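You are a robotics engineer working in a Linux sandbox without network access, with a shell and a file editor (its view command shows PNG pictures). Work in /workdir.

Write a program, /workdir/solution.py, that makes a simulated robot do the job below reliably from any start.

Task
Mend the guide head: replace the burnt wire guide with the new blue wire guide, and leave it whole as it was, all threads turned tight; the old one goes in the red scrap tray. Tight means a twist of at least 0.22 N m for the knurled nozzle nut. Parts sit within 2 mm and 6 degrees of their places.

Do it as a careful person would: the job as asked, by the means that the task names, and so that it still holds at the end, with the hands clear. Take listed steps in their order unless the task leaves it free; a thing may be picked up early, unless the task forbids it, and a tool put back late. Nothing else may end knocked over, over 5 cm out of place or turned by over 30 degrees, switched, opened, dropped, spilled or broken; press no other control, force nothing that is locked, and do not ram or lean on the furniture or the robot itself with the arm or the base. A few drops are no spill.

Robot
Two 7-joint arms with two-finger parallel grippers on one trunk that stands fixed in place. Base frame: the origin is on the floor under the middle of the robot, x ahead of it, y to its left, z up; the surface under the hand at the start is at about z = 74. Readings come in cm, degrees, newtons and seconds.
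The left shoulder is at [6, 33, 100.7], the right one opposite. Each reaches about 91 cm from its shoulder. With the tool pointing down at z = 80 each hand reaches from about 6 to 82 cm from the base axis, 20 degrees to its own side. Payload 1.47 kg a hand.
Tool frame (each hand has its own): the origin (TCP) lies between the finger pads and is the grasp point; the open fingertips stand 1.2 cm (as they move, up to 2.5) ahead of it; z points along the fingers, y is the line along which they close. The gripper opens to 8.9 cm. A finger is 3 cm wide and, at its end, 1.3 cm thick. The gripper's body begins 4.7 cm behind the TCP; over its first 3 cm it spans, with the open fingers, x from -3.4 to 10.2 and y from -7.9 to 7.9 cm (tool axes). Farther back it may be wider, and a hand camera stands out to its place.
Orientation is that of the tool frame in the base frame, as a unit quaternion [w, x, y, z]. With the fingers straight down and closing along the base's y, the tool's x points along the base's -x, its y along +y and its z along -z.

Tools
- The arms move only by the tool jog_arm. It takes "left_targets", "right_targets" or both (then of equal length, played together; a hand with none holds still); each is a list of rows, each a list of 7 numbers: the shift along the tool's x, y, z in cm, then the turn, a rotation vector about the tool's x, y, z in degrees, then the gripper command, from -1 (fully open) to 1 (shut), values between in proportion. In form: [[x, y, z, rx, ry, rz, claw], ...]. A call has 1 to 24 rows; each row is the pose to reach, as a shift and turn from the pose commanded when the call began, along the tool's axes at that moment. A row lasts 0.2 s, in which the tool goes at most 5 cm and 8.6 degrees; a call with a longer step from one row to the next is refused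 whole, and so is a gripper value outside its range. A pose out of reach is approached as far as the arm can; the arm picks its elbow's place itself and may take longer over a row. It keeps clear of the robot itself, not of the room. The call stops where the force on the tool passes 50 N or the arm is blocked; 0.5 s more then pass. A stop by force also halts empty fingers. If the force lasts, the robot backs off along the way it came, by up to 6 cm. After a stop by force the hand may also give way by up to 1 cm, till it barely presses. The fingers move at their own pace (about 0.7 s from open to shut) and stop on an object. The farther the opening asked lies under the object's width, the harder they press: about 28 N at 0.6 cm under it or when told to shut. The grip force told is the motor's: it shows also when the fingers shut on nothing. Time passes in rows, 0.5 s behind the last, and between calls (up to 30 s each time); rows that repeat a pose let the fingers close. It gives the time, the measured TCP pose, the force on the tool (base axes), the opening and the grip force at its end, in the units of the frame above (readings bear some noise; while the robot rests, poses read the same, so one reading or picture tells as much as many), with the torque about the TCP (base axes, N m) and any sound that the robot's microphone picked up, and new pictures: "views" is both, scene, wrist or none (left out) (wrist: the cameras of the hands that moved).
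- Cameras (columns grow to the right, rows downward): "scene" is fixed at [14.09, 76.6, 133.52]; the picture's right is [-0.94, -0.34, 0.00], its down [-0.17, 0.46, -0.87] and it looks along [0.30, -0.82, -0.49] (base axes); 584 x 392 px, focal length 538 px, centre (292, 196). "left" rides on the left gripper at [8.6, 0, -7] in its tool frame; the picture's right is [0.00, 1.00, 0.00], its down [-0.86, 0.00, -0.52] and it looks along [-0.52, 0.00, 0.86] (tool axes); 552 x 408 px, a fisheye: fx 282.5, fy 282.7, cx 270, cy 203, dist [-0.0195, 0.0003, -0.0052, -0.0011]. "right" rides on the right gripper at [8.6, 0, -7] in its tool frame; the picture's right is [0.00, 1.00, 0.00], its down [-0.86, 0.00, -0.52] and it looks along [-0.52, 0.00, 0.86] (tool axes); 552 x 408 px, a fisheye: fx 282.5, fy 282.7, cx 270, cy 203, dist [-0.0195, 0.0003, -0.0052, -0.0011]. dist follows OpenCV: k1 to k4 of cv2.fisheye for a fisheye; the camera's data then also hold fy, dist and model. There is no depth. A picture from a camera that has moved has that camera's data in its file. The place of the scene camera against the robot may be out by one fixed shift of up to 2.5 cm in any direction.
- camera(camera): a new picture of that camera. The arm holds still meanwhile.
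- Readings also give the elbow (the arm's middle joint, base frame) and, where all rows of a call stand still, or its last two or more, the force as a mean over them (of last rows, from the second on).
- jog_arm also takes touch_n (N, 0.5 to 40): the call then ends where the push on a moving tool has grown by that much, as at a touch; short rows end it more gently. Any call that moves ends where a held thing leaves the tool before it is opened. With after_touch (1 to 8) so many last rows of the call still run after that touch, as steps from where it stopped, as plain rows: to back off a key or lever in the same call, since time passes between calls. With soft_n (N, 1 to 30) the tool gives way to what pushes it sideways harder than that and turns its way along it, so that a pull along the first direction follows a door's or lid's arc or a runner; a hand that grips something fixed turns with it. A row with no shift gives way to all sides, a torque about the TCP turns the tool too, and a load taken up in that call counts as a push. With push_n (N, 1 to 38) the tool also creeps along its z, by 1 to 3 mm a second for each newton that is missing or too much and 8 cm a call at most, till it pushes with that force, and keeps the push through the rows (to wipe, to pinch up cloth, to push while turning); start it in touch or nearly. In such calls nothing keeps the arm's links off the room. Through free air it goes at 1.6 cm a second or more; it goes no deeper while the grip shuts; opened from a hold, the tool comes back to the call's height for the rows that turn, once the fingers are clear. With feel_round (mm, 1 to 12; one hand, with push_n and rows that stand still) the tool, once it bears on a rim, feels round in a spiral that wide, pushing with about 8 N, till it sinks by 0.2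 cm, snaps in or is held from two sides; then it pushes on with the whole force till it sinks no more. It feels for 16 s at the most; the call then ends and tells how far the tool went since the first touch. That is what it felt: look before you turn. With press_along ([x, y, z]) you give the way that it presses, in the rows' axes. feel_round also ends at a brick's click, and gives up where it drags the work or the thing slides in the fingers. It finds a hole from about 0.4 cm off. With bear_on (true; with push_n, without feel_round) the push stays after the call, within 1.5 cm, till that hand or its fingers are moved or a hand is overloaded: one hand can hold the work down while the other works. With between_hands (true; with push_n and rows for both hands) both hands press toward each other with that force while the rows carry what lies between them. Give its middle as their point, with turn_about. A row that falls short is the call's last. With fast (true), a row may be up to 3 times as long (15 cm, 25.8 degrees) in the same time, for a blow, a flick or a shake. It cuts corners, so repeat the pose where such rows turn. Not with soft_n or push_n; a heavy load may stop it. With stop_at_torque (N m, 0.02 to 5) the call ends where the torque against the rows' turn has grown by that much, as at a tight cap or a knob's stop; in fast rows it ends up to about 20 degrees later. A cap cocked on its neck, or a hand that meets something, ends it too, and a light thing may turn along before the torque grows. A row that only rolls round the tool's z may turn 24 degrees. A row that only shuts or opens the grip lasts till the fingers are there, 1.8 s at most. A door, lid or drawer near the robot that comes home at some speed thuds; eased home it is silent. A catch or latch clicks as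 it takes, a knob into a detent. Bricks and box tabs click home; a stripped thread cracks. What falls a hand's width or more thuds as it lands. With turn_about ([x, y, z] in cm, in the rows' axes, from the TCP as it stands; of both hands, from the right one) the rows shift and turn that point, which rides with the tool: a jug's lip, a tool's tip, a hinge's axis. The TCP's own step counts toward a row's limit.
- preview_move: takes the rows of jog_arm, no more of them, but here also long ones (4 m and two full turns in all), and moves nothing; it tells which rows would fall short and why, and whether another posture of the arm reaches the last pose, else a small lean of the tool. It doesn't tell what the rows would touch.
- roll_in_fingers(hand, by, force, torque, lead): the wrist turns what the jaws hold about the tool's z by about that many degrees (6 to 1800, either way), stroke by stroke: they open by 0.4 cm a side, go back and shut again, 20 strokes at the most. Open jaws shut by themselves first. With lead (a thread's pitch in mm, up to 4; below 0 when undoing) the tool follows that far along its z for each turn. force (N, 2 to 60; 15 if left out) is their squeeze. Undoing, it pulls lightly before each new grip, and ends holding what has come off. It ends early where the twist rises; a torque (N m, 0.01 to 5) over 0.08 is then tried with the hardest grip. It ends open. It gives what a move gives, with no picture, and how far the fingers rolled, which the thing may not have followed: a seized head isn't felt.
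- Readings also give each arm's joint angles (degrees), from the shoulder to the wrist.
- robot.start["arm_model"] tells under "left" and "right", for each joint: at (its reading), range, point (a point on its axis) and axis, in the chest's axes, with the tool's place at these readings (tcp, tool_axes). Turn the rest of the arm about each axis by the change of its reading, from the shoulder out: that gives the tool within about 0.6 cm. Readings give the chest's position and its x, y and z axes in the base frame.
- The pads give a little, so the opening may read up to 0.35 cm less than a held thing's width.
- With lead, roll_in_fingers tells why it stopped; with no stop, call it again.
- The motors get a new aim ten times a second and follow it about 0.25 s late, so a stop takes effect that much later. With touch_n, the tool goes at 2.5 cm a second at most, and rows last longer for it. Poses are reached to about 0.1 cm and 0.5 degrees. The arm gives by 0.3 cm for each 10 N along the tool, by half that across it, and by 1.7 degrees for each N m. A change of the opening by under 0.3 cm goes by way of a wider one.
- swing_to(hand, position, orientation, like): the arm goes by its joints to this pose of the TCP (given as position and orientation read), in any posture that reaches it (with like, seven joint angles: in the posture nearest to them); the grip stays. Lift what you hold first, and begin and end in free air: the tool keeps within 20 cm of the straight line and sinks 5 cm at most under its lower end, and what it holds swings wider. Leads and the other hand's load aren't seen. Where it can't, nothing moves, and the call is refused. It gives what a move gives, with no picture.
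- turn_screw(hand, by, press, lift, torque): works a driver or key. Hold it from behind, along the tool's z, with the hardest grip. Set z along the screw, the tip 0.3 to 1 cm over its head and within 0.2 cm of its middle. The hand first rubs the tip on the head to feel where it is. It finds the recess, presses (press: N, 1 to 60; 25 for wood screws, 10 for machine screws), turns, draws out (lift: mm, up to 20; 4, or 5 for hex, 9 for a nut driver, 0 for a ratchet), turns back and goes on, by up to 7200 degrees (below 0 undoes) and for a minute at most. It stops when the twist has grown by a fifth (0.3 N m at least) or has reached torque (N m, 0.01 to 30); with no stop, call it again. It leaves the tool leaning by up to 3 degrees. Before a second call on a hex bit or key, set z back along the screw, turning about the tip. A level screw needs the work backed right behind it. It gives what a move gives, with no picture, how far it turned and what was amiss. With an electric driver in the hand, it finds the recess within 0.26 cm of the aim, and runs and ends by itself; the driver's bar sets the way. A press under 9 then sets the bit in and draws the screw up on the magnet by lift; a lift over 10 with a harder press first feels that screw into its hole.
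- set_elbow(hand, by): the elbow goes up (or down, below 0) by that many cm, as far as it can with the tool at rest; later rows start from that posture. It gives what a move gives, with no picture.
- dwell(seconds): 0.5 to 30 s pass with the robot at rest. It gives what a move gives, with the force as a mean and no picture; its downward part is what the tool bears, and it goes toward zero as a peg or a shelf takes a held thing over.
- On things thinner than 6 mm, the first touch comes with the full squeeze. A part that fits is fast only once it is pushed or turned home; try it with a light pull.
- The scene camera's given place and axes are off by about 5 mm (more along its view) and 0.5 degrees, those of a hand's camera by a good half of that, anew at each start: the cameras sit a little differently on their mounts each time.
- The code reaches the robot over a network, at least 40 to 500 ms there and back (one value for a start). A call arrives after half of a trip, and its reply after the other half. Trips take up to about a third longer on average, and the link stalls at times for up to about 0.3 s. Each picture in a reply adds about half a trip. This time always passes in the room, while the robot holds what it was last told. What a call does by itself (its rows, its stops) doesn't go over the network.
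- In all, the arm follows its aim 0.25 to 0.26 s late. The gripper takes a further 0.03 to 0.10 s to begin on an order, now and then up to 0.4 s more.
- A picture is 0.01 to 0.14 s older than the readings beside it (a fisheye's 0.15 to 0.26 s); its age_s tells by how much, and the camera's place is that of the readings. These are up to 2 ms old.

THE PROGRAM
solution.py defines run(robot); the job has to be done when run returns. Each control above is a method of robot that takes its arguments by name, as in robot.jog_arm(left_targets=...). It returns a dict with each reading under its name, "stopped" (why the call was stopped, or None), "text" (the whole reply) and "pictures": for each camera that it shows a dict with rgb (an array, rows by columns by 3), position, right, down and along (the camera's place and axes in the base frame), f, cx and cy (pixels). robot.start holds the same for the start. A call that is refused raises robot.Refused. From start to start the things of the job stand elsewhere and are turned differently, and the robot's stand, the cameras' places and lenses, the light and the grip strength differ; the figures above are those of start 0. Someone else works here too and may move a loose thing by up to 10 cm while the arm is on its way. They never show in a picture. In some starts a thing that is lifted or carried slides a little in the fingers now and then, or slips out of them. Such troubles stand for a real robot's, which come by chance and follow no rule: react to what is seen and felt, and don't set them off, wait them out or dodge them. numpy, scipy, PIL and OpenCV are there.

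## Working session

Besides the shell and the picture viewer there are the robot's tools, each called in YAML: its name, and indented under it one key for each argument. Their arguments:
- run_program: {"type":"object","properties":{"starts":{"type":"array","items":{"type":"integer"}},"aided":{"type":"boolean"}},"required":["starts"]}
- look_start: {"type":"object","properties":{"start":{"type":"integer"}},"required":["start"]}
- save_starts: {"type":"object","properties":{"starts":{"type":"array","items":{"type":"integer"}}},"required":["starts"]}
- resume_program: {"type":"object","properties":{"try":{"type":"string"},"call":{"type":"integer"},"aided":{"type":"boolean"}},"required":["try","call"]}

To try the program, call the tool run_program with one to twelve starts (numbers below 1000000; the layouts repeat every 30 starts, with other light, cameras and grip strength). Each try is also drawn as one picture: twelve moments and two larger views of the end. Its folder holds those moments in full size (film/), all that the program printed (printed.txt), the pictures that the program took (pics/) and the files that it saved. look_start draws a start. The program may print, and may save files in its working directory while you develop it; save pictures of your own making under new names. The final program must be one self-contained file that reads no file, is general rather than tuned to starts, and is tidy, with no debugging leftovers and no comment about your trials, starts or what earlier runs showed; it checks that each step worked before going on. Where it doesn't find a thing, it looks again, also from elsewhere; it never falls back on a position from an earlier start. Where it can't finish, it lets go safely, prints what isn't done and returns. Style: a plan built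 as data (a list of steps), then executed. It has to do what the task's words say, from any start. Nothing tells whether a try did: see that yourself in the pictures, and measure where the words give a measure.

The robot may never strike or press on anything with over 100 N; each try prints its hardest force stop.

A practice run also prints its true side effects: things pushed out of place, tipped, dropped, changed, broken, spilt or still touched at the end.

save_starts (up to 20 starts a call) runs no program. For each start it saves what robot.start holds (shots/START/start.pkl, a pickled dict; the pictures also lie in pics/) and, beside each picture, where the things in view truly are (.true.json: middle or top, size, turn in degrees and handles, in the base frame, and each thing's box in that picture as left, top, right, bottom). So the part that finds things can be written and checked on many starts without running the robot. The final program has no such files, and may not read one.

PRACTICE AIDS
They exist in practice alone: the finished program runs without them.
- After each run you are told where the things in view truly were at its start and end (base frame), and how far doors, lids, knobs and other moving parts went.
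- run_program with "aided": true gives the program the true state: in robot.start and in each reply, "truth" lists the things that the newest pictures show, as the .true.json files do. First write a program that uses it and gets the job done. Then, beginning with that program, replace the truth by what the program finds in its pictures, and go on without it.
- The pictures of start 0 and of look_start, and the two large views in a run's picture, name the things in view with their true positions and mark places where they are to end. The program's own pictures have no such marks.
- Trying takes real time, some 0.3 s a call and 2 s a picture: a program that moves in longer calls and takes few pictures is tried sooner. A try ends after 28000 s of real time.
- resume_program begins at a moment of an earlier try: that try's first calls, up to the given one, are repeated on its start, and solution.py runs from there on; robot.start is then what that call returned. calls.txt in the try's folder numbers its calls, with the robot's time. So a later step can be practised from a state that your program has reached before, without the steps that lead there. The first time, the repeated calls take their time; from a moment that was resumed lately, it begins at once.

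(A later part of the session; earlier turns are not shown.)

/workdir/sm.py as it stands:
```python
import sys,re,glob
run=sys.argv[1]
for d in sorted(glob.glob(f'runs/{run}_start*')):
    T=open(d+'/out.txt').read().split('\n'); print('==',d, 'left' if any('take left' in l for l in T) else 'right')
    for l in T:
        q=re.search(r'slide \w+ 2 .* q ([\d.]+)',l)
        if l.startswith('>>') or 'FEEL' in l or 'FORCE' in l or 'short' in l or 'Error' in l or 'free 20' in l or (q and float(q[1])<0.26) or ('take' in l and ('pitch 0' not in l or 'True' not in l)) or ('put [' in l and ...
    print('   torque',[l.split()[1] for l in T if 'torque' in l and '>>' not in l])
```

run_program:
  starts: [10,20,1,12,18,25,28,22]
  aided: true

```text
start 10: the program ran to its end; ended at 1477 s after 929 calls; force stops 0; side effects: none; picture: runs/029_start10/film.png
truly, at the start (base frame, cm): blue wire guide middle [38.4, -5.8, 76.4], turned -107.0 degrees; jet nozzle middle [33.0, 8.0, 85.3], turned -90.0 degrees; knurled nozzle nut middle [33.0, 8.0, 83.3], turned -90.0 degrees; red scrap tray top [31.0, -9.0, 75.4], turned -90.0 degrees; red scrap tray middle [31.0, -9.0, 76.2], turned -90.0 degrees; guide head middle [33.0, 8.0, 78.9], turned -90.0 degrees; guide kit board middle [37.0, 8.0, 75.4], turned -90.0 degrees
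truly, at the end (base frame, cm): blue wire guide middle [33.1, 7.9, 82.8], turned -117.0 degrees; jet nozzle middle [33.1, 7.9, 85.3], turned -93.0 degrees; knurled nozzle nut middle [33.1, 7.9, 83.3], turned 65.0 degrees; burnt wire guide middle [32.0, -10.0, 76.4], turned -72.0 degrees; red scrap tray top [31.0, -9.0, 75.4], turned -90.0 degrees; guide head middle [33.1, 7.9, 78.9], turned -92.0 degrees; guide kit board middle [37.0, 8.0, 75.4], turned -90.0 degrees; red scrap tray middle [31.0, -9.0, 76.2], turned -90.0 degrees; guide head leaflet middle [71.7, 11.7, 87.3], turned -84.0 degrees
truly, parts that move: brown mailer left inner wall turns from 90 (shut) to 0 (open) degrees: 0 at the start, 0 to 0 on the way, 0 at the end; brown mailer left wall top turns from 90 (shut) to 0 (open) degrees: 0 at the start, 0 to 0 on the way, 0 at the end
set aside nozzle nut: the part left the fingers
set aside retaining ring: the part left the fingers
scrap burnt wire guide: the part left the fingers
fit blue wire guide: the blue wire guide is not where it was
The nut bears 0.33 N m.
Done: the new guide is in the head and the burnt one in the tray.

start 20: the program ran to its end; ended at 1245 s after 748 calls; force stops 0; side effects: none; picture: runs/029_start20/film.png
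truly, at the start (base frame, cm): blue wire guide middle [67.4, 3.3, 76.4], turned 34.0 degrees; jet nozzle middle [53.0, 8.0, 85.3], turned -90.0 degrees; knurled nozzle nut middle [53.0, 8.0, 83.3], turned -90.0 degrees; red scrap tray top [51.0, -9.0, 75.4], turned -90.0 degrees; red scrap tray middle [51.0, -9.0, 76.2], turned -90.0 degrees; guide head middle [53.0, 8.0, 78.9], turned -90.0 degrees; guide kit board middle [57.0, 8.0, 75.4], turned -90.0 degrees; blue parts case middle [49.0, -41.0, 74.8], turned -8.0 degrees
truly, at the end (base frame, cm): jet nozzle middle [53.0, 8.0, 85.3], turned -91.0 degrees; knurled nozzle nut middle [53.0, 8.0, 83.3], turned 15.0 degrees; burnt wire guide middle [49.6, -9.4, 76.4], turned -27.0 degrees; red scrap tray top [51.0, -9.2, 75.4], turned -90.0 degrees; guide head middle [53.0, 8.0, 78.9], turned -91.0 degrees; guide kit board middle [57.0, 8.0, 75.4], turned -90.0 degrees; red scrap tray middle [51.0, -9.2, 76.2], turned -90.0 degrees; guide head leaflet middle [89.5, 1.9, 87.3], turned -74.0 degrees; blue parts case middle [49.0, -41.0, 74.8], turned -8.0 degrees; brown mailer left front ear middle [45.1, -60.0, 74.1], turned to -0.0 degrees (shut 90.0, open 0.0); brown mailer left inner wall middle [53.1, -52.6, 74.1], turned to 0.0 degrees (shut 90.0, open 0.0)
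truly, parts that move: brown mailer left front ear turns from 90 (shut) to 0 (open) degrees: -0 at the start, -0 to -0 on the way, -0 at the end; brown mailer left inner wall turns from 90 (shut) to 0 (open) degrees: 0 at the start, 0 to 0 on the way, 0 at the end
set aside retaining ring: the part left the fingers
scrap burnt wire guide: the part left the fingers
fit blue wire guide: the part left the fingers
The nut bears 0.34 N m.
Done: the new guide is in the head and the burnt one in the tray.

start 1: the program ran to its end; ended at 4818 s after 1985 calls; force stops 0; side effects: none; picture: runs/029_start1/film.png
truly, at the start (base frame, cm): blue wire guide middle [51.5, -5.4, 76.4], turned 108.0 degrees; jet nozzle middle [33.0, 8.0, 85.3], turned -90.0 degrees; knurled nozzle nut middle [33.0, 8.0, 83.3], turned -90.0 degrees; red scrap tray top [34.2, -5.9, 75.4], turned 75.0 degrees; guide head middle [33.0, 8.0, 78.9], turned -90.0 degrees; red scrap tray middle [34.2, -5.9, 76.2], turned 75.0 degrees; guide kit board middle [37.0, 8.0, 75.4], turned -90.0 degrees; guide head leaflet middle [69.7, 17.8, 87.3], turned -97.0 degrees; red parts case middle [43.0, -40.5, 74.8], turned 7.0 degrees; blue parts case middle [29.0, -41.0, 74.8], turned -8.0 degrees
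truly, at the end (base frame, cm): blue wire guide middle [33.1, 7.8, 82.8], turned 117.0 degrees; retaining ring middle [33.1, 7.8, 83.3], turned -108.0 degrees; jet nozzle middle [42.9, 16.6, 76.2], turned 97.0 degrees; knurled nozzle nut middle [44.6, 8.1, 76.3], turned 116.0 degrees; burnt wire guide middle [34.2, -6.1, 76.8], turned -103.0 degrees; red scrap tray top [34.2, -5.9, 75.4], turned 75.0 degrees; guide head middle [33.1, 7.8, 78.9], turned -76.0 degrees; guide kit board middle [37.0, 8.0, 75.4], turned -90.0 degrees; guide head leaflet middle [69.7, 17.8, 87.3], turned -97.0 degrees; red scrap tray middle [34.2, -5.9, 76.2], turned 75.0 degrees
set aside nozzle nut: the part left the fingers
set aside nozzle nut: the nut is back on its thread
set aside jet nozzle: the part left the fingers
fit retaining ring: the retaining ring is not where it was
fit jet nozzle: the part left the fingers
fit jet nozzle: the jet nozzle cannot be stood up
fit jet nozzle: the jet nozzle cannot be stood up
fit jet nozzle: the jet nozzle cannot be stood up
fit jet nozzle: the jet nozzle cannot be stood up
fit jet nozzle: the jet nozzle cannot be stood up
fit jet nozzle: the jet nozzle cannot be stood up
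fit jet nozzle: the jet nozzle cannot be stood up
fit jet nozzle: the jet nozzle cannot be stood up
Not done: fit jet nozzle; fit nozzle nut; tighten nozzle nut

start 12: the program ran to its end; ended at 5938 s after 2689 calls; force stops 0; side effects: guide nozzle is still touched; picture: runs/029_start12/film.png
truly, at the start (base frame, cm): blue wire guide middle [38.2, 2.6, 76.4], turned 140.0 degrees; jet nozzle middle [33.0, 13.0, 85.3], turned -90.0 degrees; knurled nozzle nut middle [33.0, 13.0, 83.3], turned -90.0 degrees; red scrap tray top [41.6, -7.8, 75.4], turned 159.0 degrees; guide head middle [33.0, 13.0, 78.9], turned -90.0 degrees; red scrap tray middle [41.6, -7.8, 76.2], turned 159.0 degrees; guide kit board middle [37.0, 13.0, 75.4], turned -90.0 degrees
truly, at the end (base frame, cm): blue wire guide middle [33.0, 13.0, 82.8], turned 147.0 degrees; retaining ring middle [33.0, 13.1, 83.3], turned -120.0 degrees; jet nozzle middle [17.2, -8.9, 74.8], turned -56.0 degrees; knurled nozzle nut middle [46.0, 13.0, 76.3], turned 163.0 degrees; burnt wire guide middle [42.2, -5.9, 76.4], turned 170.0 degrees; red scrap tray top [41.6, -7.8, 75.4], turned 159.0 degrees; guide head middle [33.0, 13.0, 78.9], turned -90.0 degrees; guide kit board middle [37.0, 13.0, 75.4], turned -90.0 degrees; blue parts case middle [29.0, -36.0, 74.8], turned -8.0 degrees; brown mailer left inner wall middle [33.1, -47.6, 74.1], turned to 0.0 degrees (shut 90.0, open 0.0); brown mailer left wall top middle [33.1, -50.8, 74.1], turned to 0.0 degrees (shut 90.0, open 0.0); brown mailer left outer wall middle [33.1, -54.0, 74.1], turned to -0.0 degrees (shut 90.0, open 0.0); brown mailer left front ear middle [25.1, -55.0, 74.1], turned to -0.0 degrees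 (shut 90.0, open 0.0); red parts case middle [43.0, -35.5, 74.8], turned 7.0 degrees; brown mailer left back ear middle [41.1, -55.0, 74.1], turned to 0.0 degrees (shut 90.0, open 0.0); red scrap tray middle [41.6, -7.8, 76.2], turned 159.0 degrees
truly, parts that move: brown mailer left inner wall turns from 90 (shut) to 0 (open) degrees: 0 at the start, 0 to 0 on the way, 0 at the end; brown mailer left wall top turns from 90 (shut) to 0 (open) degrees: 0 at the start, 0 to 0 on the way, 0 at the end; brown mailer left outer wall turns from 90 (shut) to 0 (open) degrees: -0 at the start, -0 to -0 on the way, -0 at the end; brown mailer left front ear turns from 90 (shut) to 0 (open) degrees: -0 at the start, -0 to -0 on the way, -0 at the end; brown mailer left back ear turns from 90 (shut) to 0 (open) degrees: 0 at the start, 0 to 0 on the way, 0 at the end; brown mailer front wall turns from 90 (shut) to 0 (open) degrees: -0 at the start, -0 to -0 on the way, -0 at the end; brown mailer left lid wing turns from 90 (shut) to 0 (open) degrees: 0 at the start, 0 to 0 on the way, 0 at the end
set aside nozzle nut: the part left the fingers
set aside jet nozzle: the part left the fingers
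set aside jet nozzle: the jet nozzle is not in sight
scrap burnt wire guide: the part left the fingers
fit jet nozzle: the jet nozzle is not in sight
fit jet nozzle: the jet nozzle is not in sight
fit jet nozzle: the jet nozzle is not in sight
fit jet nozzle: the jet nozzle is not in sight
fit jet nozzle: the jet nozzle is not in sight
fit jet nozzle: the jet nozzle is not in sight
fit jet nozzle: the jet nozzle is not in sight
fit jet nozzle: the jet nozzle is not in sight
Not done: fit jet nozzle; fit nozzle nut; tighten nozzle nut

start 18: the program ran to its end; ended at 1291 s after 730 calls; force stops 0; side effects: none; picture: runs/029_start18/film.png
truly, at the start (base frame, cm): blue wire guide middle [24.9, 15.7, 76.4], turned 64.0 degrees; jet nozzle middle [33.0, 18.0, 85.3], turned -90.0 degrees; knurled nozzle nut middle [33.0, 18.0, 83.3], turned -90.0 degrees; red scrap tray top [47.0, 17.1, 75.4], turned -89.0 degrees; guide head middle [33.0, 18.0, 78.9], turned -90.0 degrees; red scrap tray middle [47.0, 17.1, 76.2], turned -89.0 degrees; guide kit board middle [37.0, 18.0, 75.4], turned -90.0 degrees
truly, at the end (base frame, cm): jet nozzle middle [33.0, 18.0, 85.3], turned -100.0 degrees; knurled nozzle nut middle [33.0, 18.0, 83.3], turned 116.0 degrees; burnt wire guide middle [47.3, 17.2, 76.8], turned 70.0 degrees; red scrap tray top [47.0, 17.1, 75.4], turned -89.0 degrees; guide head middle [33.0, 18.0, 78.9], turned -91.0 degrees; guide kit board middle [37.0, 18.0, 75.4], turned -90.0 degrees; red scrap tray middle [47.0, 17.1, 76.2], turned -89.0 degrees; brown mailer left wall top middle [33.1, -45.8, 74.1], turned to 0.0 degrees (shut 90.0, open 0.0); brown mailer left inner wall middle [33.1, -42.6, 74.1], turned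 to 0.0 degrees (shut 90.0, open 0.0); brown mailer left front ear middle [25.1, -50.0, 74.1], turned to -0.0 degrees (shut 90.0, open 0.0); brown mailer left outer wall middle [33.1, -49.0, 74.1], turned to -0.0 degrees (shut 90.0, open 0.0); blue parts case middle [29.0, -31.0, 74.8], turned -8.0 degrees; brown mailer left back ear middle [41.1, -49.9, 74.1], turned to 0.0 degrees (shut 90.0, open 0.0); brown mailer front wall middle [25.0, -61.0, 74.1], turned to -0.0 degrees (shut 90.0, open 0.0); brown mailer middle [33.1, -61.0, 74.1], turned -90.0 degrees; red parts case middle [43.0, -30.5, 74.8], turned 7.0 degrees
truly, parts that move: brown mailer left wall top turns from 90 (shut) to 0 (open) degrees: 0 at the start, 0 to 0 on the way, 0 at the end; brown mailer left inner wall turns from 90 (shut) to 0 (open) degrees: 0 at the start, 0 to 0 on the way, 0 at the end; brown mailer left front ear turns from 90 (shut) to 0 (open) degrees: -0 at the start, -0 to -0 on the way, -0 at the end; brown mailer left outer wall turns from 90 (shut) to 0 (open) degrees: -0 at the start, -0 to -0 on the way, -0 at the end; brown mailer left back ear turns from 90 (shut) to 0 (open) degrees: 0 at the start, 0 to 0 on the way, 0 at the end; brown mailer front wall turns from 90 (shut) to 0 (open) degrees: -0 at the start, -0 to -0 on the way, -0 at the end; brown mailer back wall turns from 90 (shut) to 0 (open) degrees: -0 at the start, -0 to -0 on the way, -0 at the end; brown mailer left lid wing turns from 90 (shut) to 0 (open) degrees: 0 at the start, 0 to 0 on the way, 0 at the end
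set aside retaining ring: the part left the fingers
fit retaining ring: the part left the fingers
fit jet nozzle: the part left the fingers
The nut bears 0.34 N m.
Done: the new guide is in the head and the burnt one in the tray.

start 25: the program ran to its end; ended at 4224 s after 1547 calls; force stops 0; side effects: none; picture: runs/029_start25/film.png
truly, at the start (base frame, cm): blue wire guide middle [48.5, 8.9, 76.4], turned 135.0 degrees; jet nozzle middle [33.0, 18.0, 85.3], turned -90.0 degrees; knurled nozzle nut middle [33.0, 18.0, 83.3], turned -90.0 degrees; red scrap tray top [37.3, 1.2, 75.4], turned -92.0 degrees; guide head middle [33.0, 18.0, 78.9], turned -90.0 degrees; red scrap tray middle [37.3, 1.2, 76.2], turned -92.0 degrees; guide kit board middle [37.0, 18.0, 75.4], turned -90.0 degrees
truly, at the end (base frame, cm): blue wire guide middle [44.5, 17.8, 76.4], turned 66.0 degrees; retaining ring middle [26.7, 4.8, 75.5], turned 31.0 degrees; jet nozzle middle [44.1, 27.0, 76.4], turned -18.0 degrees; knurled nozzle nut middle [44.5, 18.0, 76.3], turned -16.0 degrees; burnt wire guide middle [37.3, 1.2, 76.8], turned -108.0 degrees; red scrap tray top [37.3, 1.2, 75.4], turned -92.0 degrees; guide head middle [33.0, 18.0, 78.9], turned -90.0 degrees; guide kit board middle [37.0, 18.0, 75.4], turned -90.0 degrees; brown mailer left wall top middle [33.1, -45.8, 74.1], turned to 0.0 degrees (shut 90.0, open 0.0); red scrap tray middle [37.3, 1.2, 76.2], turned -92.0 degrees; brown mailer left front ear middle [25.1, -50.0, 74.1], turned to -0.0 degrees (shut 90.0, open 0.0); brown mailer left inner wall middle [33.1, -42.6, 74.1], turned to 0.0 degrees (shut 90.0, open 0.0); brown mailer left outer wall middle [33.1,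 -49.0, 74.1], turned to -0.0 degrees (shut 90.0, open 0.0); blue parts case middle [29.0, -31.0, 74.8], turned -8.0 degrees; brown mailer left back ear middle [41.1, -50.0, 74.1], turned to 0.0 degrees (shut 90.0, open 0.0); brown mailer front wall middle [25.0, -61.0, 74.1], turned to -0.0 degrees (shut 90.0, open 0.0)
truly, parts that move: brown mailer left wall top turns from 90 (shut) to 0 (open) degrees: 0 at the start, 0 to 0 on the way, 0 at the end; brown mailer left front ear turns from 90 (shut) to 0 (open) degrees: -0 at the start, -0 to -0 on the way, -0 at the end; brown mailer left inner wall turns from 90 (shut) to 0 (open) degrees: 0 at the start, 0 to 0 on the way, 0 at the end; brown mailer left outer wall turns from 90 (shut) to 0 (open) degrees: -0 at the start, -0 to -0 on the way, -0 at the end; brown mailer left back ear turns from 90 (shut) to 0 (open) degrees: 0 at the start, 0 to 0 on the way, 0 at the end; brown mailer front wall turns from 90 (shut) to 0 (open) degrees: -0 at the start, -0 to -0 on the way, -0 at the end; brown mailer back wall turns from 90 (shut) to 0 (open) degrees: -0 at the start, -0 to -0 on the way, -0 at the end; brown mailer left lid wing turns from 90 (shut) to 0 (open) degrees: 0 at the start, 0 to 0 on the way, 0 at the end
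set aside nozzle nut: the part left the fingers
set aside nozzle nut: the part left the fingers
fit blue wire guide: the part left the fingers
fit blue wire guide: the blue wire guide is not in sight
fit blue wire guide: the blue wire guide is not in sight
fit blue wire guide: the blue wire guide is not in sight
fit blue wire guide: the blue wire guide is not in sight
fit blue wire guide: the blue wire guide is not in sight
fit blue wire guide: the blue wire guide is not in sight
fit blue wire guide: the blue wire guide is not in sight
fit blue wire guide: the blue wire guide is not in sight
Not done: fit blue wire guide; fit retaining ring; fit jet nozzle; fit nozzle nut; tighten nozzle nut

start 28: the program ran to its end; ended at 1284 s after 680 calls; force stops 0; side effects: none; picture: runs/029_start28/film.png
truly, at the start (base frame, cm): blue wire guide middle [41.5, -5.4, 76.4], turned -84.0 degrees; jet nozzle middle [33.0, -2.0, 85.3], turned -90.0 degrees; knurled nozzle nut middle [33.0, -2.0, 83.3], turned -90.0 degrees; red scrap tray top [53.9, -16.7, 75.1], turned -77.0 degrees; guide head middle [33.0, -2.0, 78.9], turned -90.0 degrees; red scrap tray middle [54.1, -16.7, 76.0], turned -77.0 degrees; guide kit board middle [37.0, -2.0, 75.4], turned -90.0 degrees; guide head leaflet middle [70.8, -14.2, 87.3], turned -88.0 degrees; red parts case middle [43.0, -50.5, 74.8], turned 7.0 degrees
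truly, at the end (base frame, cm): blue wire guide middle [33.1, -1.9, 82.8], turned -73.0 degrees; retaining ring middle [59.6, -3.1, 75.7], turned -177.0 degrees; jet nozzle middle [31.0, 11.1, 76.4], turned -140.0 degrees; knurled nozzle nut middle [44.6, 1.5, 76.3], turned -158.0 degrees; burnt wire guide middle [57.1, -19.3, 75.7], turned 104.0 degrees; red scrap tray top [54.1, -16.7, 75.1], turned -77.0 degrees; guide head leaflet middle [70.9, -14.2, 87.3], turned -88.0 degrees; red scrap tray middle [54.2, -16.7, 76.0], turned -77.0 degrees; blue parts case middle [29.0, -51.0, 74.8], turned -8.0 degrees; guide kit board middle [37.0, -2.0, 75.4], turned -90.0 degrees; guide head middle [33.0, -1.9, 78.9], turned -85.0 degrees; red parts case middle [43.0, -50.5, 74.8], turned 7.0 degrees; brown mailer left inner wall middle [33.1, -62.6, 74.1], turned to 0.0 degrees (shut 90.0, open 0.0); brown mailer left wall top middle [33.1, -65.8, 74.1], turned to 0.0 degrees (shut 90.0, open 0.0); brown mailer left outer wall middle [33.1, -69.0, 74.1], turned to -0.0 degrees (shut 90.0, open 0.0); brown mailer left front ear middle [25.1, -70.0, 74.1], turned to -0.0 degrees (shut 90.0, open 0.0)
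truly, parts that move: brown mailer left inner wall turns from 90 (shut) to 0 (open) degrees: 0 at the start, 0 to 0 on the way, 0 at the end; brown mailer left wall top turns from 90 (shut) to 0 (open) degrees: 0 at the start, 0 to 0 on the way, 0 at the end; brown mailer left outer wall turns from 90 (shut) to 0 (open) degrees: -0 at the start, -0 to -0 on the way, -0 at the end; brown mailer left front ear turns from 90 (shut) to 0 (open) degrees: -0 at the start, -0 to -0 on the way, -0 at the end; brown mailer left back ear turns from 90 (shut) to 0 (open) degrees: 0 at the start, 0 to 0 on the way, 0 at the end
set aside nozzle nut: the part left the fingers
set aside nozzle nut: the nut is back on its thread
fit retaining ring: the part left the fingers
fit retaining ring: the fingers cannot get at the retaining ring
fit retaining ring: the fingers cannot get at the retaining ring
fit retaining ring: the fingers cannot get at the retaining ring
fit retaining ring: the fingers cannot get at the retaining ring
fit retaining ring: the fingers cannot get at the retaining ring
fit retaining ring: the fingers cannot get at the retaining ring
fit retaining ring: the fingers cannot get at the retaining ring
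fit retaining ring: the fingers cannot get at the retaining ring
Not done: fit retaining ring; fit jet nozzle; fit nozzle nut; tighten nozzle nut

start 22: the program ran to its end; ended at 1752 s after 927 calls; force stops 0; side effects: none; picture: runs/029_start22/film.png
truly, at the start (base frame, cm): blue wire guide middle [55.9, -8.4, 76.4], turned -80.0 degrees; jet nozzle middle [38.0, 3.0, 85.3], turned -90.0 degrees; knurled nozzle nut middle [38.0, 3.0, 83.3], turned -90.0 degrees; red scrap tray top [45.5, -18.0, 75.4], turned -7.0 degrees; guide head middle [38.0, 3.0, 78.9], turned -90.0 degrees; guide kit board middle [42.0, 3.0, 75.4], turned -90.0 degrees; red scrap tray middle [45.5, -18.0, 76.2], turned -7.0 degrees; guide head leaflet middle [71.1, -4.7, 87.3], turned -92.0 degrees; red parts case middle [48.0, -45.5, 74.8], turned 7.0 degrees; blue parts case middle [34.0, -46.0, 74.8], turned -8.0 degrees
truly, at the end (base frame, cm): jet nozzle middle [38.0, 2.9, 85.3], turned -94.0 degrees; knurled nozzle nut middle [38.0, 2.9, 83.3], turned 155.0 degrees; burnt wire guide middle [46.2, -17.4, 76.4], turned -34.0 degrees; red scrap tray top [45.5, -18.0, 75.4], turned -7.0 degrees; guide head middle [38.0, 2.9, 78.9], turned -92.0 degrees; guide kit board middle [42.0, 3.0, 75.4], turned -90.0 degrees; red scrap tray middle [45.5, -18.0, 76.2], turned -7.0 degrees; blue parts case middle [34.0, -46.0, 74.8], turned -8.0 degrees; guide head leaflet middle [71.1, -4.7, 87.3], turned -92.0 degrees; brown mailer left inner wall middle [38.1, -57.6, 74.1], turned to 0.0 degrees (shut 90.0, open 0.0); brown mailer left wall top middle [38.1, -60.7, 74.1], turned to 0.0 degrees (shut 90.0, open 0.0); red parts case middle [48.0,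 -45.5, 74.8], turned 7.0 degrees; brown mailer left front ear middle [30.1, -65.0, 74.1], turned to -0.0 degrees (shut 90.0, open 0.0); brown mailer left outer wall middle [38.1, -64.0, 74.1], turned to -0.0 degrees (shut 90.0, open 0.0); brown mailer left back ear middle [46.1, -64.9, 74.1], turned to 0.0 degrees (shut 90.0, open 0.0)
truly, parts that move: brown mailer left inner wall turns from 90 (shut) to 0 (open) degrees: 0 at the start, 0 to 0 on the way, 0 at the end; brown mailer left wall top turns from 90 (shut) to 0 (open) degrees: 0 at the start, 0 to 0 on the way, 0 at the end; brown mailer left front ear turns from 90 (shut) to 0 (open) degrees: -0 at the start, -0 to -0 on the way, -0 at the end; brown mailer left outer wall turns from 90 (shut) to 0 (open) degrees: -0 at the start, -0 to -0 on the way, -0 at the end; brown mailer left back ear turns from 90 (shut) to 0 (open) degrees: 0 at the start, 0 to 0 on the way, 0 at the end
scrap burnt wire guide: the part left the fingers
fit retaining ring: the part left the fingers
fit nozzle nut: the part left the fingers
The nut bears 0.32 N m.
Done: the new guide is in the head and the burnt one in the tray.
```

```bash
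cd /workdir; ls; wc -l src/*.py; python3 sm.py 029 | grep -v short | head -150
```

```text
bench.pkl
bench.py
benchres.pkl
bend.py
cl.py
cov.py
cr.py
cs.py
dev
ev.py
jp.py
lc.py
lg.py
lp.py
mend.py
mkbench.py
mont.py
nutposes.pkl
nuts.pkl
o1.py
o2.py
o3.py
o4.py
out.txt
pics
rr.py
runs
shots
sl.py
sm.py
solution.py
src
src_v1
src_v2
src_v3
start0
t1.py
t10.py
t11.py
t12.py
t13.py
t14.py
t15.py
t2.py
t3.py
t4.py
t5.py
t6.py
t7.py
t8.py
t9.py
tab.py
vv.py
  157 src/1_data.py
  308 src/2_vision.py
  232 src/3_arm.py
  288 src/4_map.py
  603 src/5_job.py
 1588 total
== runs/029_start1 right
   DROP 96 nozzle nut row 0 of 23 [33.34  7.89 90.87]
>> set aside nozzle nut: the part left the fingers
>> set aside nozzle nut: the nut is back on its thread
   DROP 279 jet nozzle row 9 of 16 [30.3  19.37 88.68]
>> set aside jet nozzle: the part left the fingers
    [407] slide ring 2 1.50 q 0.00 moved [-0.52  1.65  0.  ] err [-0.23 -3.8   0.09] true tilt 0
>> fit retaining ring: the retaining ring is not where it was
  [481] take right [34.23 20.87 78.5 ] twist 213.53 pitch 0 put 0.00 False open 4.80 cost 17.41
   DROP 497 jet nozzle row 2 of 9 [41.48 17.94 82.28]
>> fit jet nozzle: the part left the fingers
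  [525] take right [42.33 18.16 78.5 ] twist 217.43 pitch 0 put 0.00 False open 4.80 cost 17.42
  [563] take right [43.83 16.91 78.41] twist 214.40 pitch 0 put 0.00 False open 4.80 cost 17.41
  [595] take right [43.84 16.84 78.39] twist 214.70 pitch 0 put 0.00 False open 4.79 cost 17.41
  [626] take right [44.07 16.95 78.43] twist 215.20 pitch 0 put 0.00 False open 4.80 cost 17.41
  [662] take right [43.87 16.93 78.42] twist 213.60 pitch 0 put 0.00 False open 4.80 cost 17.41
>> fit jet nozzle: the jet nozzle cannot be stood up
  [713] take right [43.82 16.92 78.41] twist 214.09 pitch 0 put 0.00 False open 4.79 cost 17.41
  [746] take right [43.89 17.04 78.4 ] twist 213.69 pitch 0 put 0.00 False open 4.80 cost 17.41
  [778] take right [44.04 17.   78.41] twist 213.72 pitch 0 put 0.00 False open 4.79 cost 17.41
  [809] take right [43.87 16.88 78.43] twist 214.83 pitch 0 put 0.00 False open 4.80 cost 17.41
  [842] take right [44.06 17.   78.39] twist 215.74 pitch 0 put 0.00 False open 4.79 cost 17.41
>> fit jet nozzle: the jet nozzle cannot be stood up
  [893] take right [43.87 16.92 78.41] twist 216.27 pitch 0 put 0.00 False open 4.80 cost 17.42
  [928] take right [43.87 17.   78.42] twist 215.39 pitch 0 put 0.00 False open 4.79 cost 17.41
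  [959] take right [44.57 17.08 78.43] twist 214.71 pitch 0 put 0.00 False open 4.79 cost 17.41
  [991] take right [43.86 17.03 78.39] twist 214.25 pitch 0 put 0.00 False open 4.80 cost 17.41
  [1023] take right [43.94 16.97 78.42] twist 213.19 pitch 0 put 0.00 False open 4.80 cost 17.41
>> fit jet nozzle: the jet nozzle cannot be stood up
  [1071] take right [43.95 16.94 78.4 ] twist 215.18 pitch 0 put 0.00 False open 4.79 cost 17.41
  [1106] take right [31.07 21.84 78.45] twist 200.03 pitch 0 put 0.00 False open 4.80 cost 17.38
  [1140] take right [31.05 21.81 78.47] twist 201.17 pitch 0 put 0.00 False open 4.79 cost 17.38
  [1172] take right [31.09 21.8  78.48] twist 199.82 pitch 0 put 0.00 False open 4.80 cost 17.37
  [1207] take right [30.7  21.39 78.42] twist 199.22 pitch 0 put 0.00 False open 4.80 cost 17.37
>> fit jet nozzle: the jet nozzle cannot be stood up
  [1258] take right [31.3  21.89 78.46] twist 199.91 pitch 0 put 0.00 False open 4.80 cost 17.37
  [1297] take right [44.3  17.53 78.48] twist 198.18 pitch 0 put 0.00 False open 4.80 cost 17.37
  [1332] take right [44.25 17.62 78.46] twist 198.22 pitch 0 put 0.00 False open 4.80 cost 17.37
  [1363] take right [44.39 17.58 78.46] twist 198.63 pitch 0 put 0.00 False open 4.80 cost 17.37
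  [1396] take right [44.39 17.62 78.49] twist 198.28 pitch 0 put 0.00 False open 4.80 cost 17.37
>> fit jet nozzle: the jet nozzle cannot be stood up
  [1443] take right [44.24 17.61 78.45] twist 198.94 pitch 0 put 0.00 False open 4.80 cost 17.37
  [1476] take right [43.79 17.29 78.43] twist 199.78 pitch 0 put 0.00 False open 4.80 cost 17.37
  [1508] take right [44.33 17.65 78.43] twist 198.59 pitch 0 put 0.00 False open 4.80 cost 17.37
  [1543] take right [44.34 17.61 78.43] twist 199.59 pitch 0 put 0.00 False open 4.80 cost 17.37
  [1578] take right [43.76 17.18 78.42] twist 199.86 pitch 0 put 0.00 False open 4.80 cost 17.37
>> fit jet nozzle: the jet nozzle cannot be stood up
  [1628] take right [44.36 17.63 78.45] twist 199.69 pitch 0 put 0.00 False open 4.80 cost 17.37
  [1665] take right [43.87 17.26 78.46] twist 199.14 pitch 0 put 0.00 False open 4.80 cost 17.37
  [1701] take right [43.79 17.18 78.42] twist 201.31 pitch 0 put 0.00 False open 4.80 cost 17.38
  [1734] take right [43.9  17.19 78.4 ] twist 200.61 pitch 0 put 0.00 False open 4.79 cost 17.38
  [1767] take right [43.78 17.2  78.44] twist 200.56 pitch 0 put 0.00 False open 4.80 cost 17.38
>> fit jet nozzle: the jet nozzle cannot be stood up
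  [1818] take right [44.35 17.61 78.46] twist 198.64 pitch 0 put 0.00 False open 4.80 cost 17.37
  [1854] take right [44.37 17.59 78.44] twist 200.36 pitch 0 put 0.00 False open 4.80 cost 17.38
  [1886] take right [43.81 17.18 78.42] twist 201.09 pitch 0 put 0.00 False open 4.80 cost 17.38
  [1917] take right [44.4  17.57 78.43] twist 199.73 pitch 0 put 0.00 False open 4.80 cost 17.37
  [1950] take right [43.7  17.24 78.44] twist 200.07 pitch 0 put 0.00 False open 4.80 cost 17.38
>> fit jet nozzle: the jet nozzle cannot be stood up
>> Not done: fit jet nozzle; fit nozzle nut; tighten nozzle nut
   torque []
== runs/029_start10 right
   DROP 91 nozzle nut row 16 of 23 [42.3   8.   90.83]
>> set aside nozzle nut: the part left the fingers
   DROP 183 retaining ring row 0 of 7 [35.15  9.8  88.3 ]
>> set aside retaining ring: the part left the fingers
  [226] put [44.79 15.77 77.89] twist 108.73 pitch -36.51
   DROP 268 burnt wire guide row 0 of 7 [32.78  5.09 88.66]
>> scrap burnt wire guide: the part left the fingers
>> fit blue wire guide: the blue wire guide is not where it was
>> The nut bears 0.33 N m.
>> Done: the new guide is in the head and the burnt one in the tray.
   torque ['0.25', '0.33']
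== runs/029_start12 left
   DROP 94 nozzle nut row 2 of 9 [39.86 13.02 90.7 ]
>> set aside nozzle nut: the part left the fingers
   DROP 146 jet nozzle row 0 of 9 [32.68 11.33 88.6 ]
>> set aside jet nozzle: the part left the fingers
>> set aside jet nozzle: the jet nozzle is not in sight
   DROP 512 burnt wire guide row 0 of 9 [34.16 10.4  88.7 ]
>> scrap burnt wire guide: the part left the fingers
  [543] take left [32.72 13.32 85.48] twist 167.58 pitch -10 put 33.00 True open 3.59 cost 0.17
>> fit jet nozzle: the jet nozzle is not in sight
>> fit jet nozzle: the jet nozzle is not in sight
>> fit jet nozzle: the jet nozzle is not in sight
>> fit jet nozzle: the jet nozzle is not in sight
>> fit jet nozzle: the jet nozzle is not in sight
>> fit jet nozzle: the jet nozzle is not in sight
>> fit jet nozzle: the jet nozzle is not in sight
>> fit jet nozzle: the jet nozzle is not in sight
>> Not done: fit jet nozzle; fit nozzle nut; tighten nozzle nut
   torque []
== runs/029_start18 left
   DROP 134 retaining ring row 0 of 18 [32.59 17.02 88.15]
>> set aside retaining ring: the part left the fingers
   DROP 275 retaining ring row 0 of 7 [34.67 18.59 89.42]
>> fit retaining ring: the part left the fingers
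  [303] take left [42.92 25.39 78.15] twist 110.24 pitch 0 put 0.00 False open 4.96 cost 40.90
  [342] take left [26.03  0.48 78.83] twist 150.01 pitch 5 put -62.00 True open 4.80 cost 6.69
  [357] put [36.17 -5.3  77.4 ] twist 307.31 pitch -62.00
   DROP 447 jet nozzle row 3 of 10 [43.2  28.63 89.66]
>> fit jet nozzle: the part left the fingers
>> The nut bears 0.34 N m.
>> Done: the new guide is in the head and the burnt one in the tray.
   torque ['0.34']
== runs/029_start20 left
   DROP 140 retaining ring row 4 of 15 [55.89 12.38 88.28]
>> set aside retaining ring: the part left the fingers
   DROP 187 burnt wire guide row 1 of 8 [52.37  2.28 88.65]
>> scrap burnt wire guide: the part left the fingers
  [215] take left [51.33 -0.83 77.92] twist 125.16 pitch 0 put 0.00 False open 4.68 cost 41.49
   DROP 265 blue wire guide row 0 of 7 [54.67  8.61 89.75]
>> fit blue wire guide: the part left the fingers
  [293] take left [60.15 11.27 77.58] twist 201.03 pitch 0 put 0.00 False open 4.67 cost 40.80
    [309] slide guide 2 0.20 q 0.25 moved [-0.05  0.03  0.  ] err [-0.07 -0.03 -0.03] true tilt 77
  [340] take left [66.91 19.26 77.84] twist 317.91 pitch 15 put -58.79 True open 3.60 cost -0.58
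  [356] put [66.52 21.04 77.67] twist 108.38 pitch -58.79
>> The nut bears 0.34 N m.
>> Done: the new guide is in the head and the burnt one in the tray.
   torque ['0.34']
== runs/029_start22 left
   DROP 177 burnt wire guide row 0 of 10 [38.82  0.61 88.6 ]
>> scrap burnt wire guide: the part left the fingers
   DROP 298 retaining ring row 1 of 8 [38.03  3.02 89.32]
>> fit retaining ring: the part left the fingers
  [336] take left [45.38  1.74 78.21] twist 39.13 pitch -15 put -62.00 False open 4.80 cost 24.91
  [353] put [52.45 20.3  77.49] twist 277.67 pitch -62.00
  [381] take left [52.7  23.57 77.75] twist 271.07 pitch 30 put -58.82 True open 4.80 cost 0.05
  [397] put [49.13 13.23 77.56] twist 108.62 pitch -58.82
   DROP 526 nozzle nut row 2 of 9 [49.4   2.98 89.01]
>> fit nozzle nut: the part left the fingers
>> The nut bears 0.32 N m.
>> Done: the new guide is in the head and the burnt one in the tray.
   torque ['0.27', '0.32']
== runs/029_start25 left
   DROP 90 nozzle nut row 5 of 12 [42.86 18.06 90.69]
>> set aside nozzle nut: the part left the fingers
>> set aside nozzle nut: the part left the fingers
>> fit blue wire guide: the part left the fingers
>> fit blue wire guide: the blue wire guide is not in sight
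>> fit blue wire guide: the blue wire guide is not in sight
>> fit blue wire guide: the blue wire guide is not in sight
>> fit blue wire guide: the blue wire guide is not in sight
>> fit blue wire guide: the blue wire guide is not in sight
>> fit blue wire guide: the blue wire guide is not in sight
>> fit blue wire guide: the blue wire guide is not in sight
>> fit blue wire guide: the blue wire guide is not in sight
>> Not done: fit blue wire guide; fit retaining ring; fit jet nozzle; fit nozzle nut; tighten nozzle nut
   torque []
== runs/029_start28 right
```

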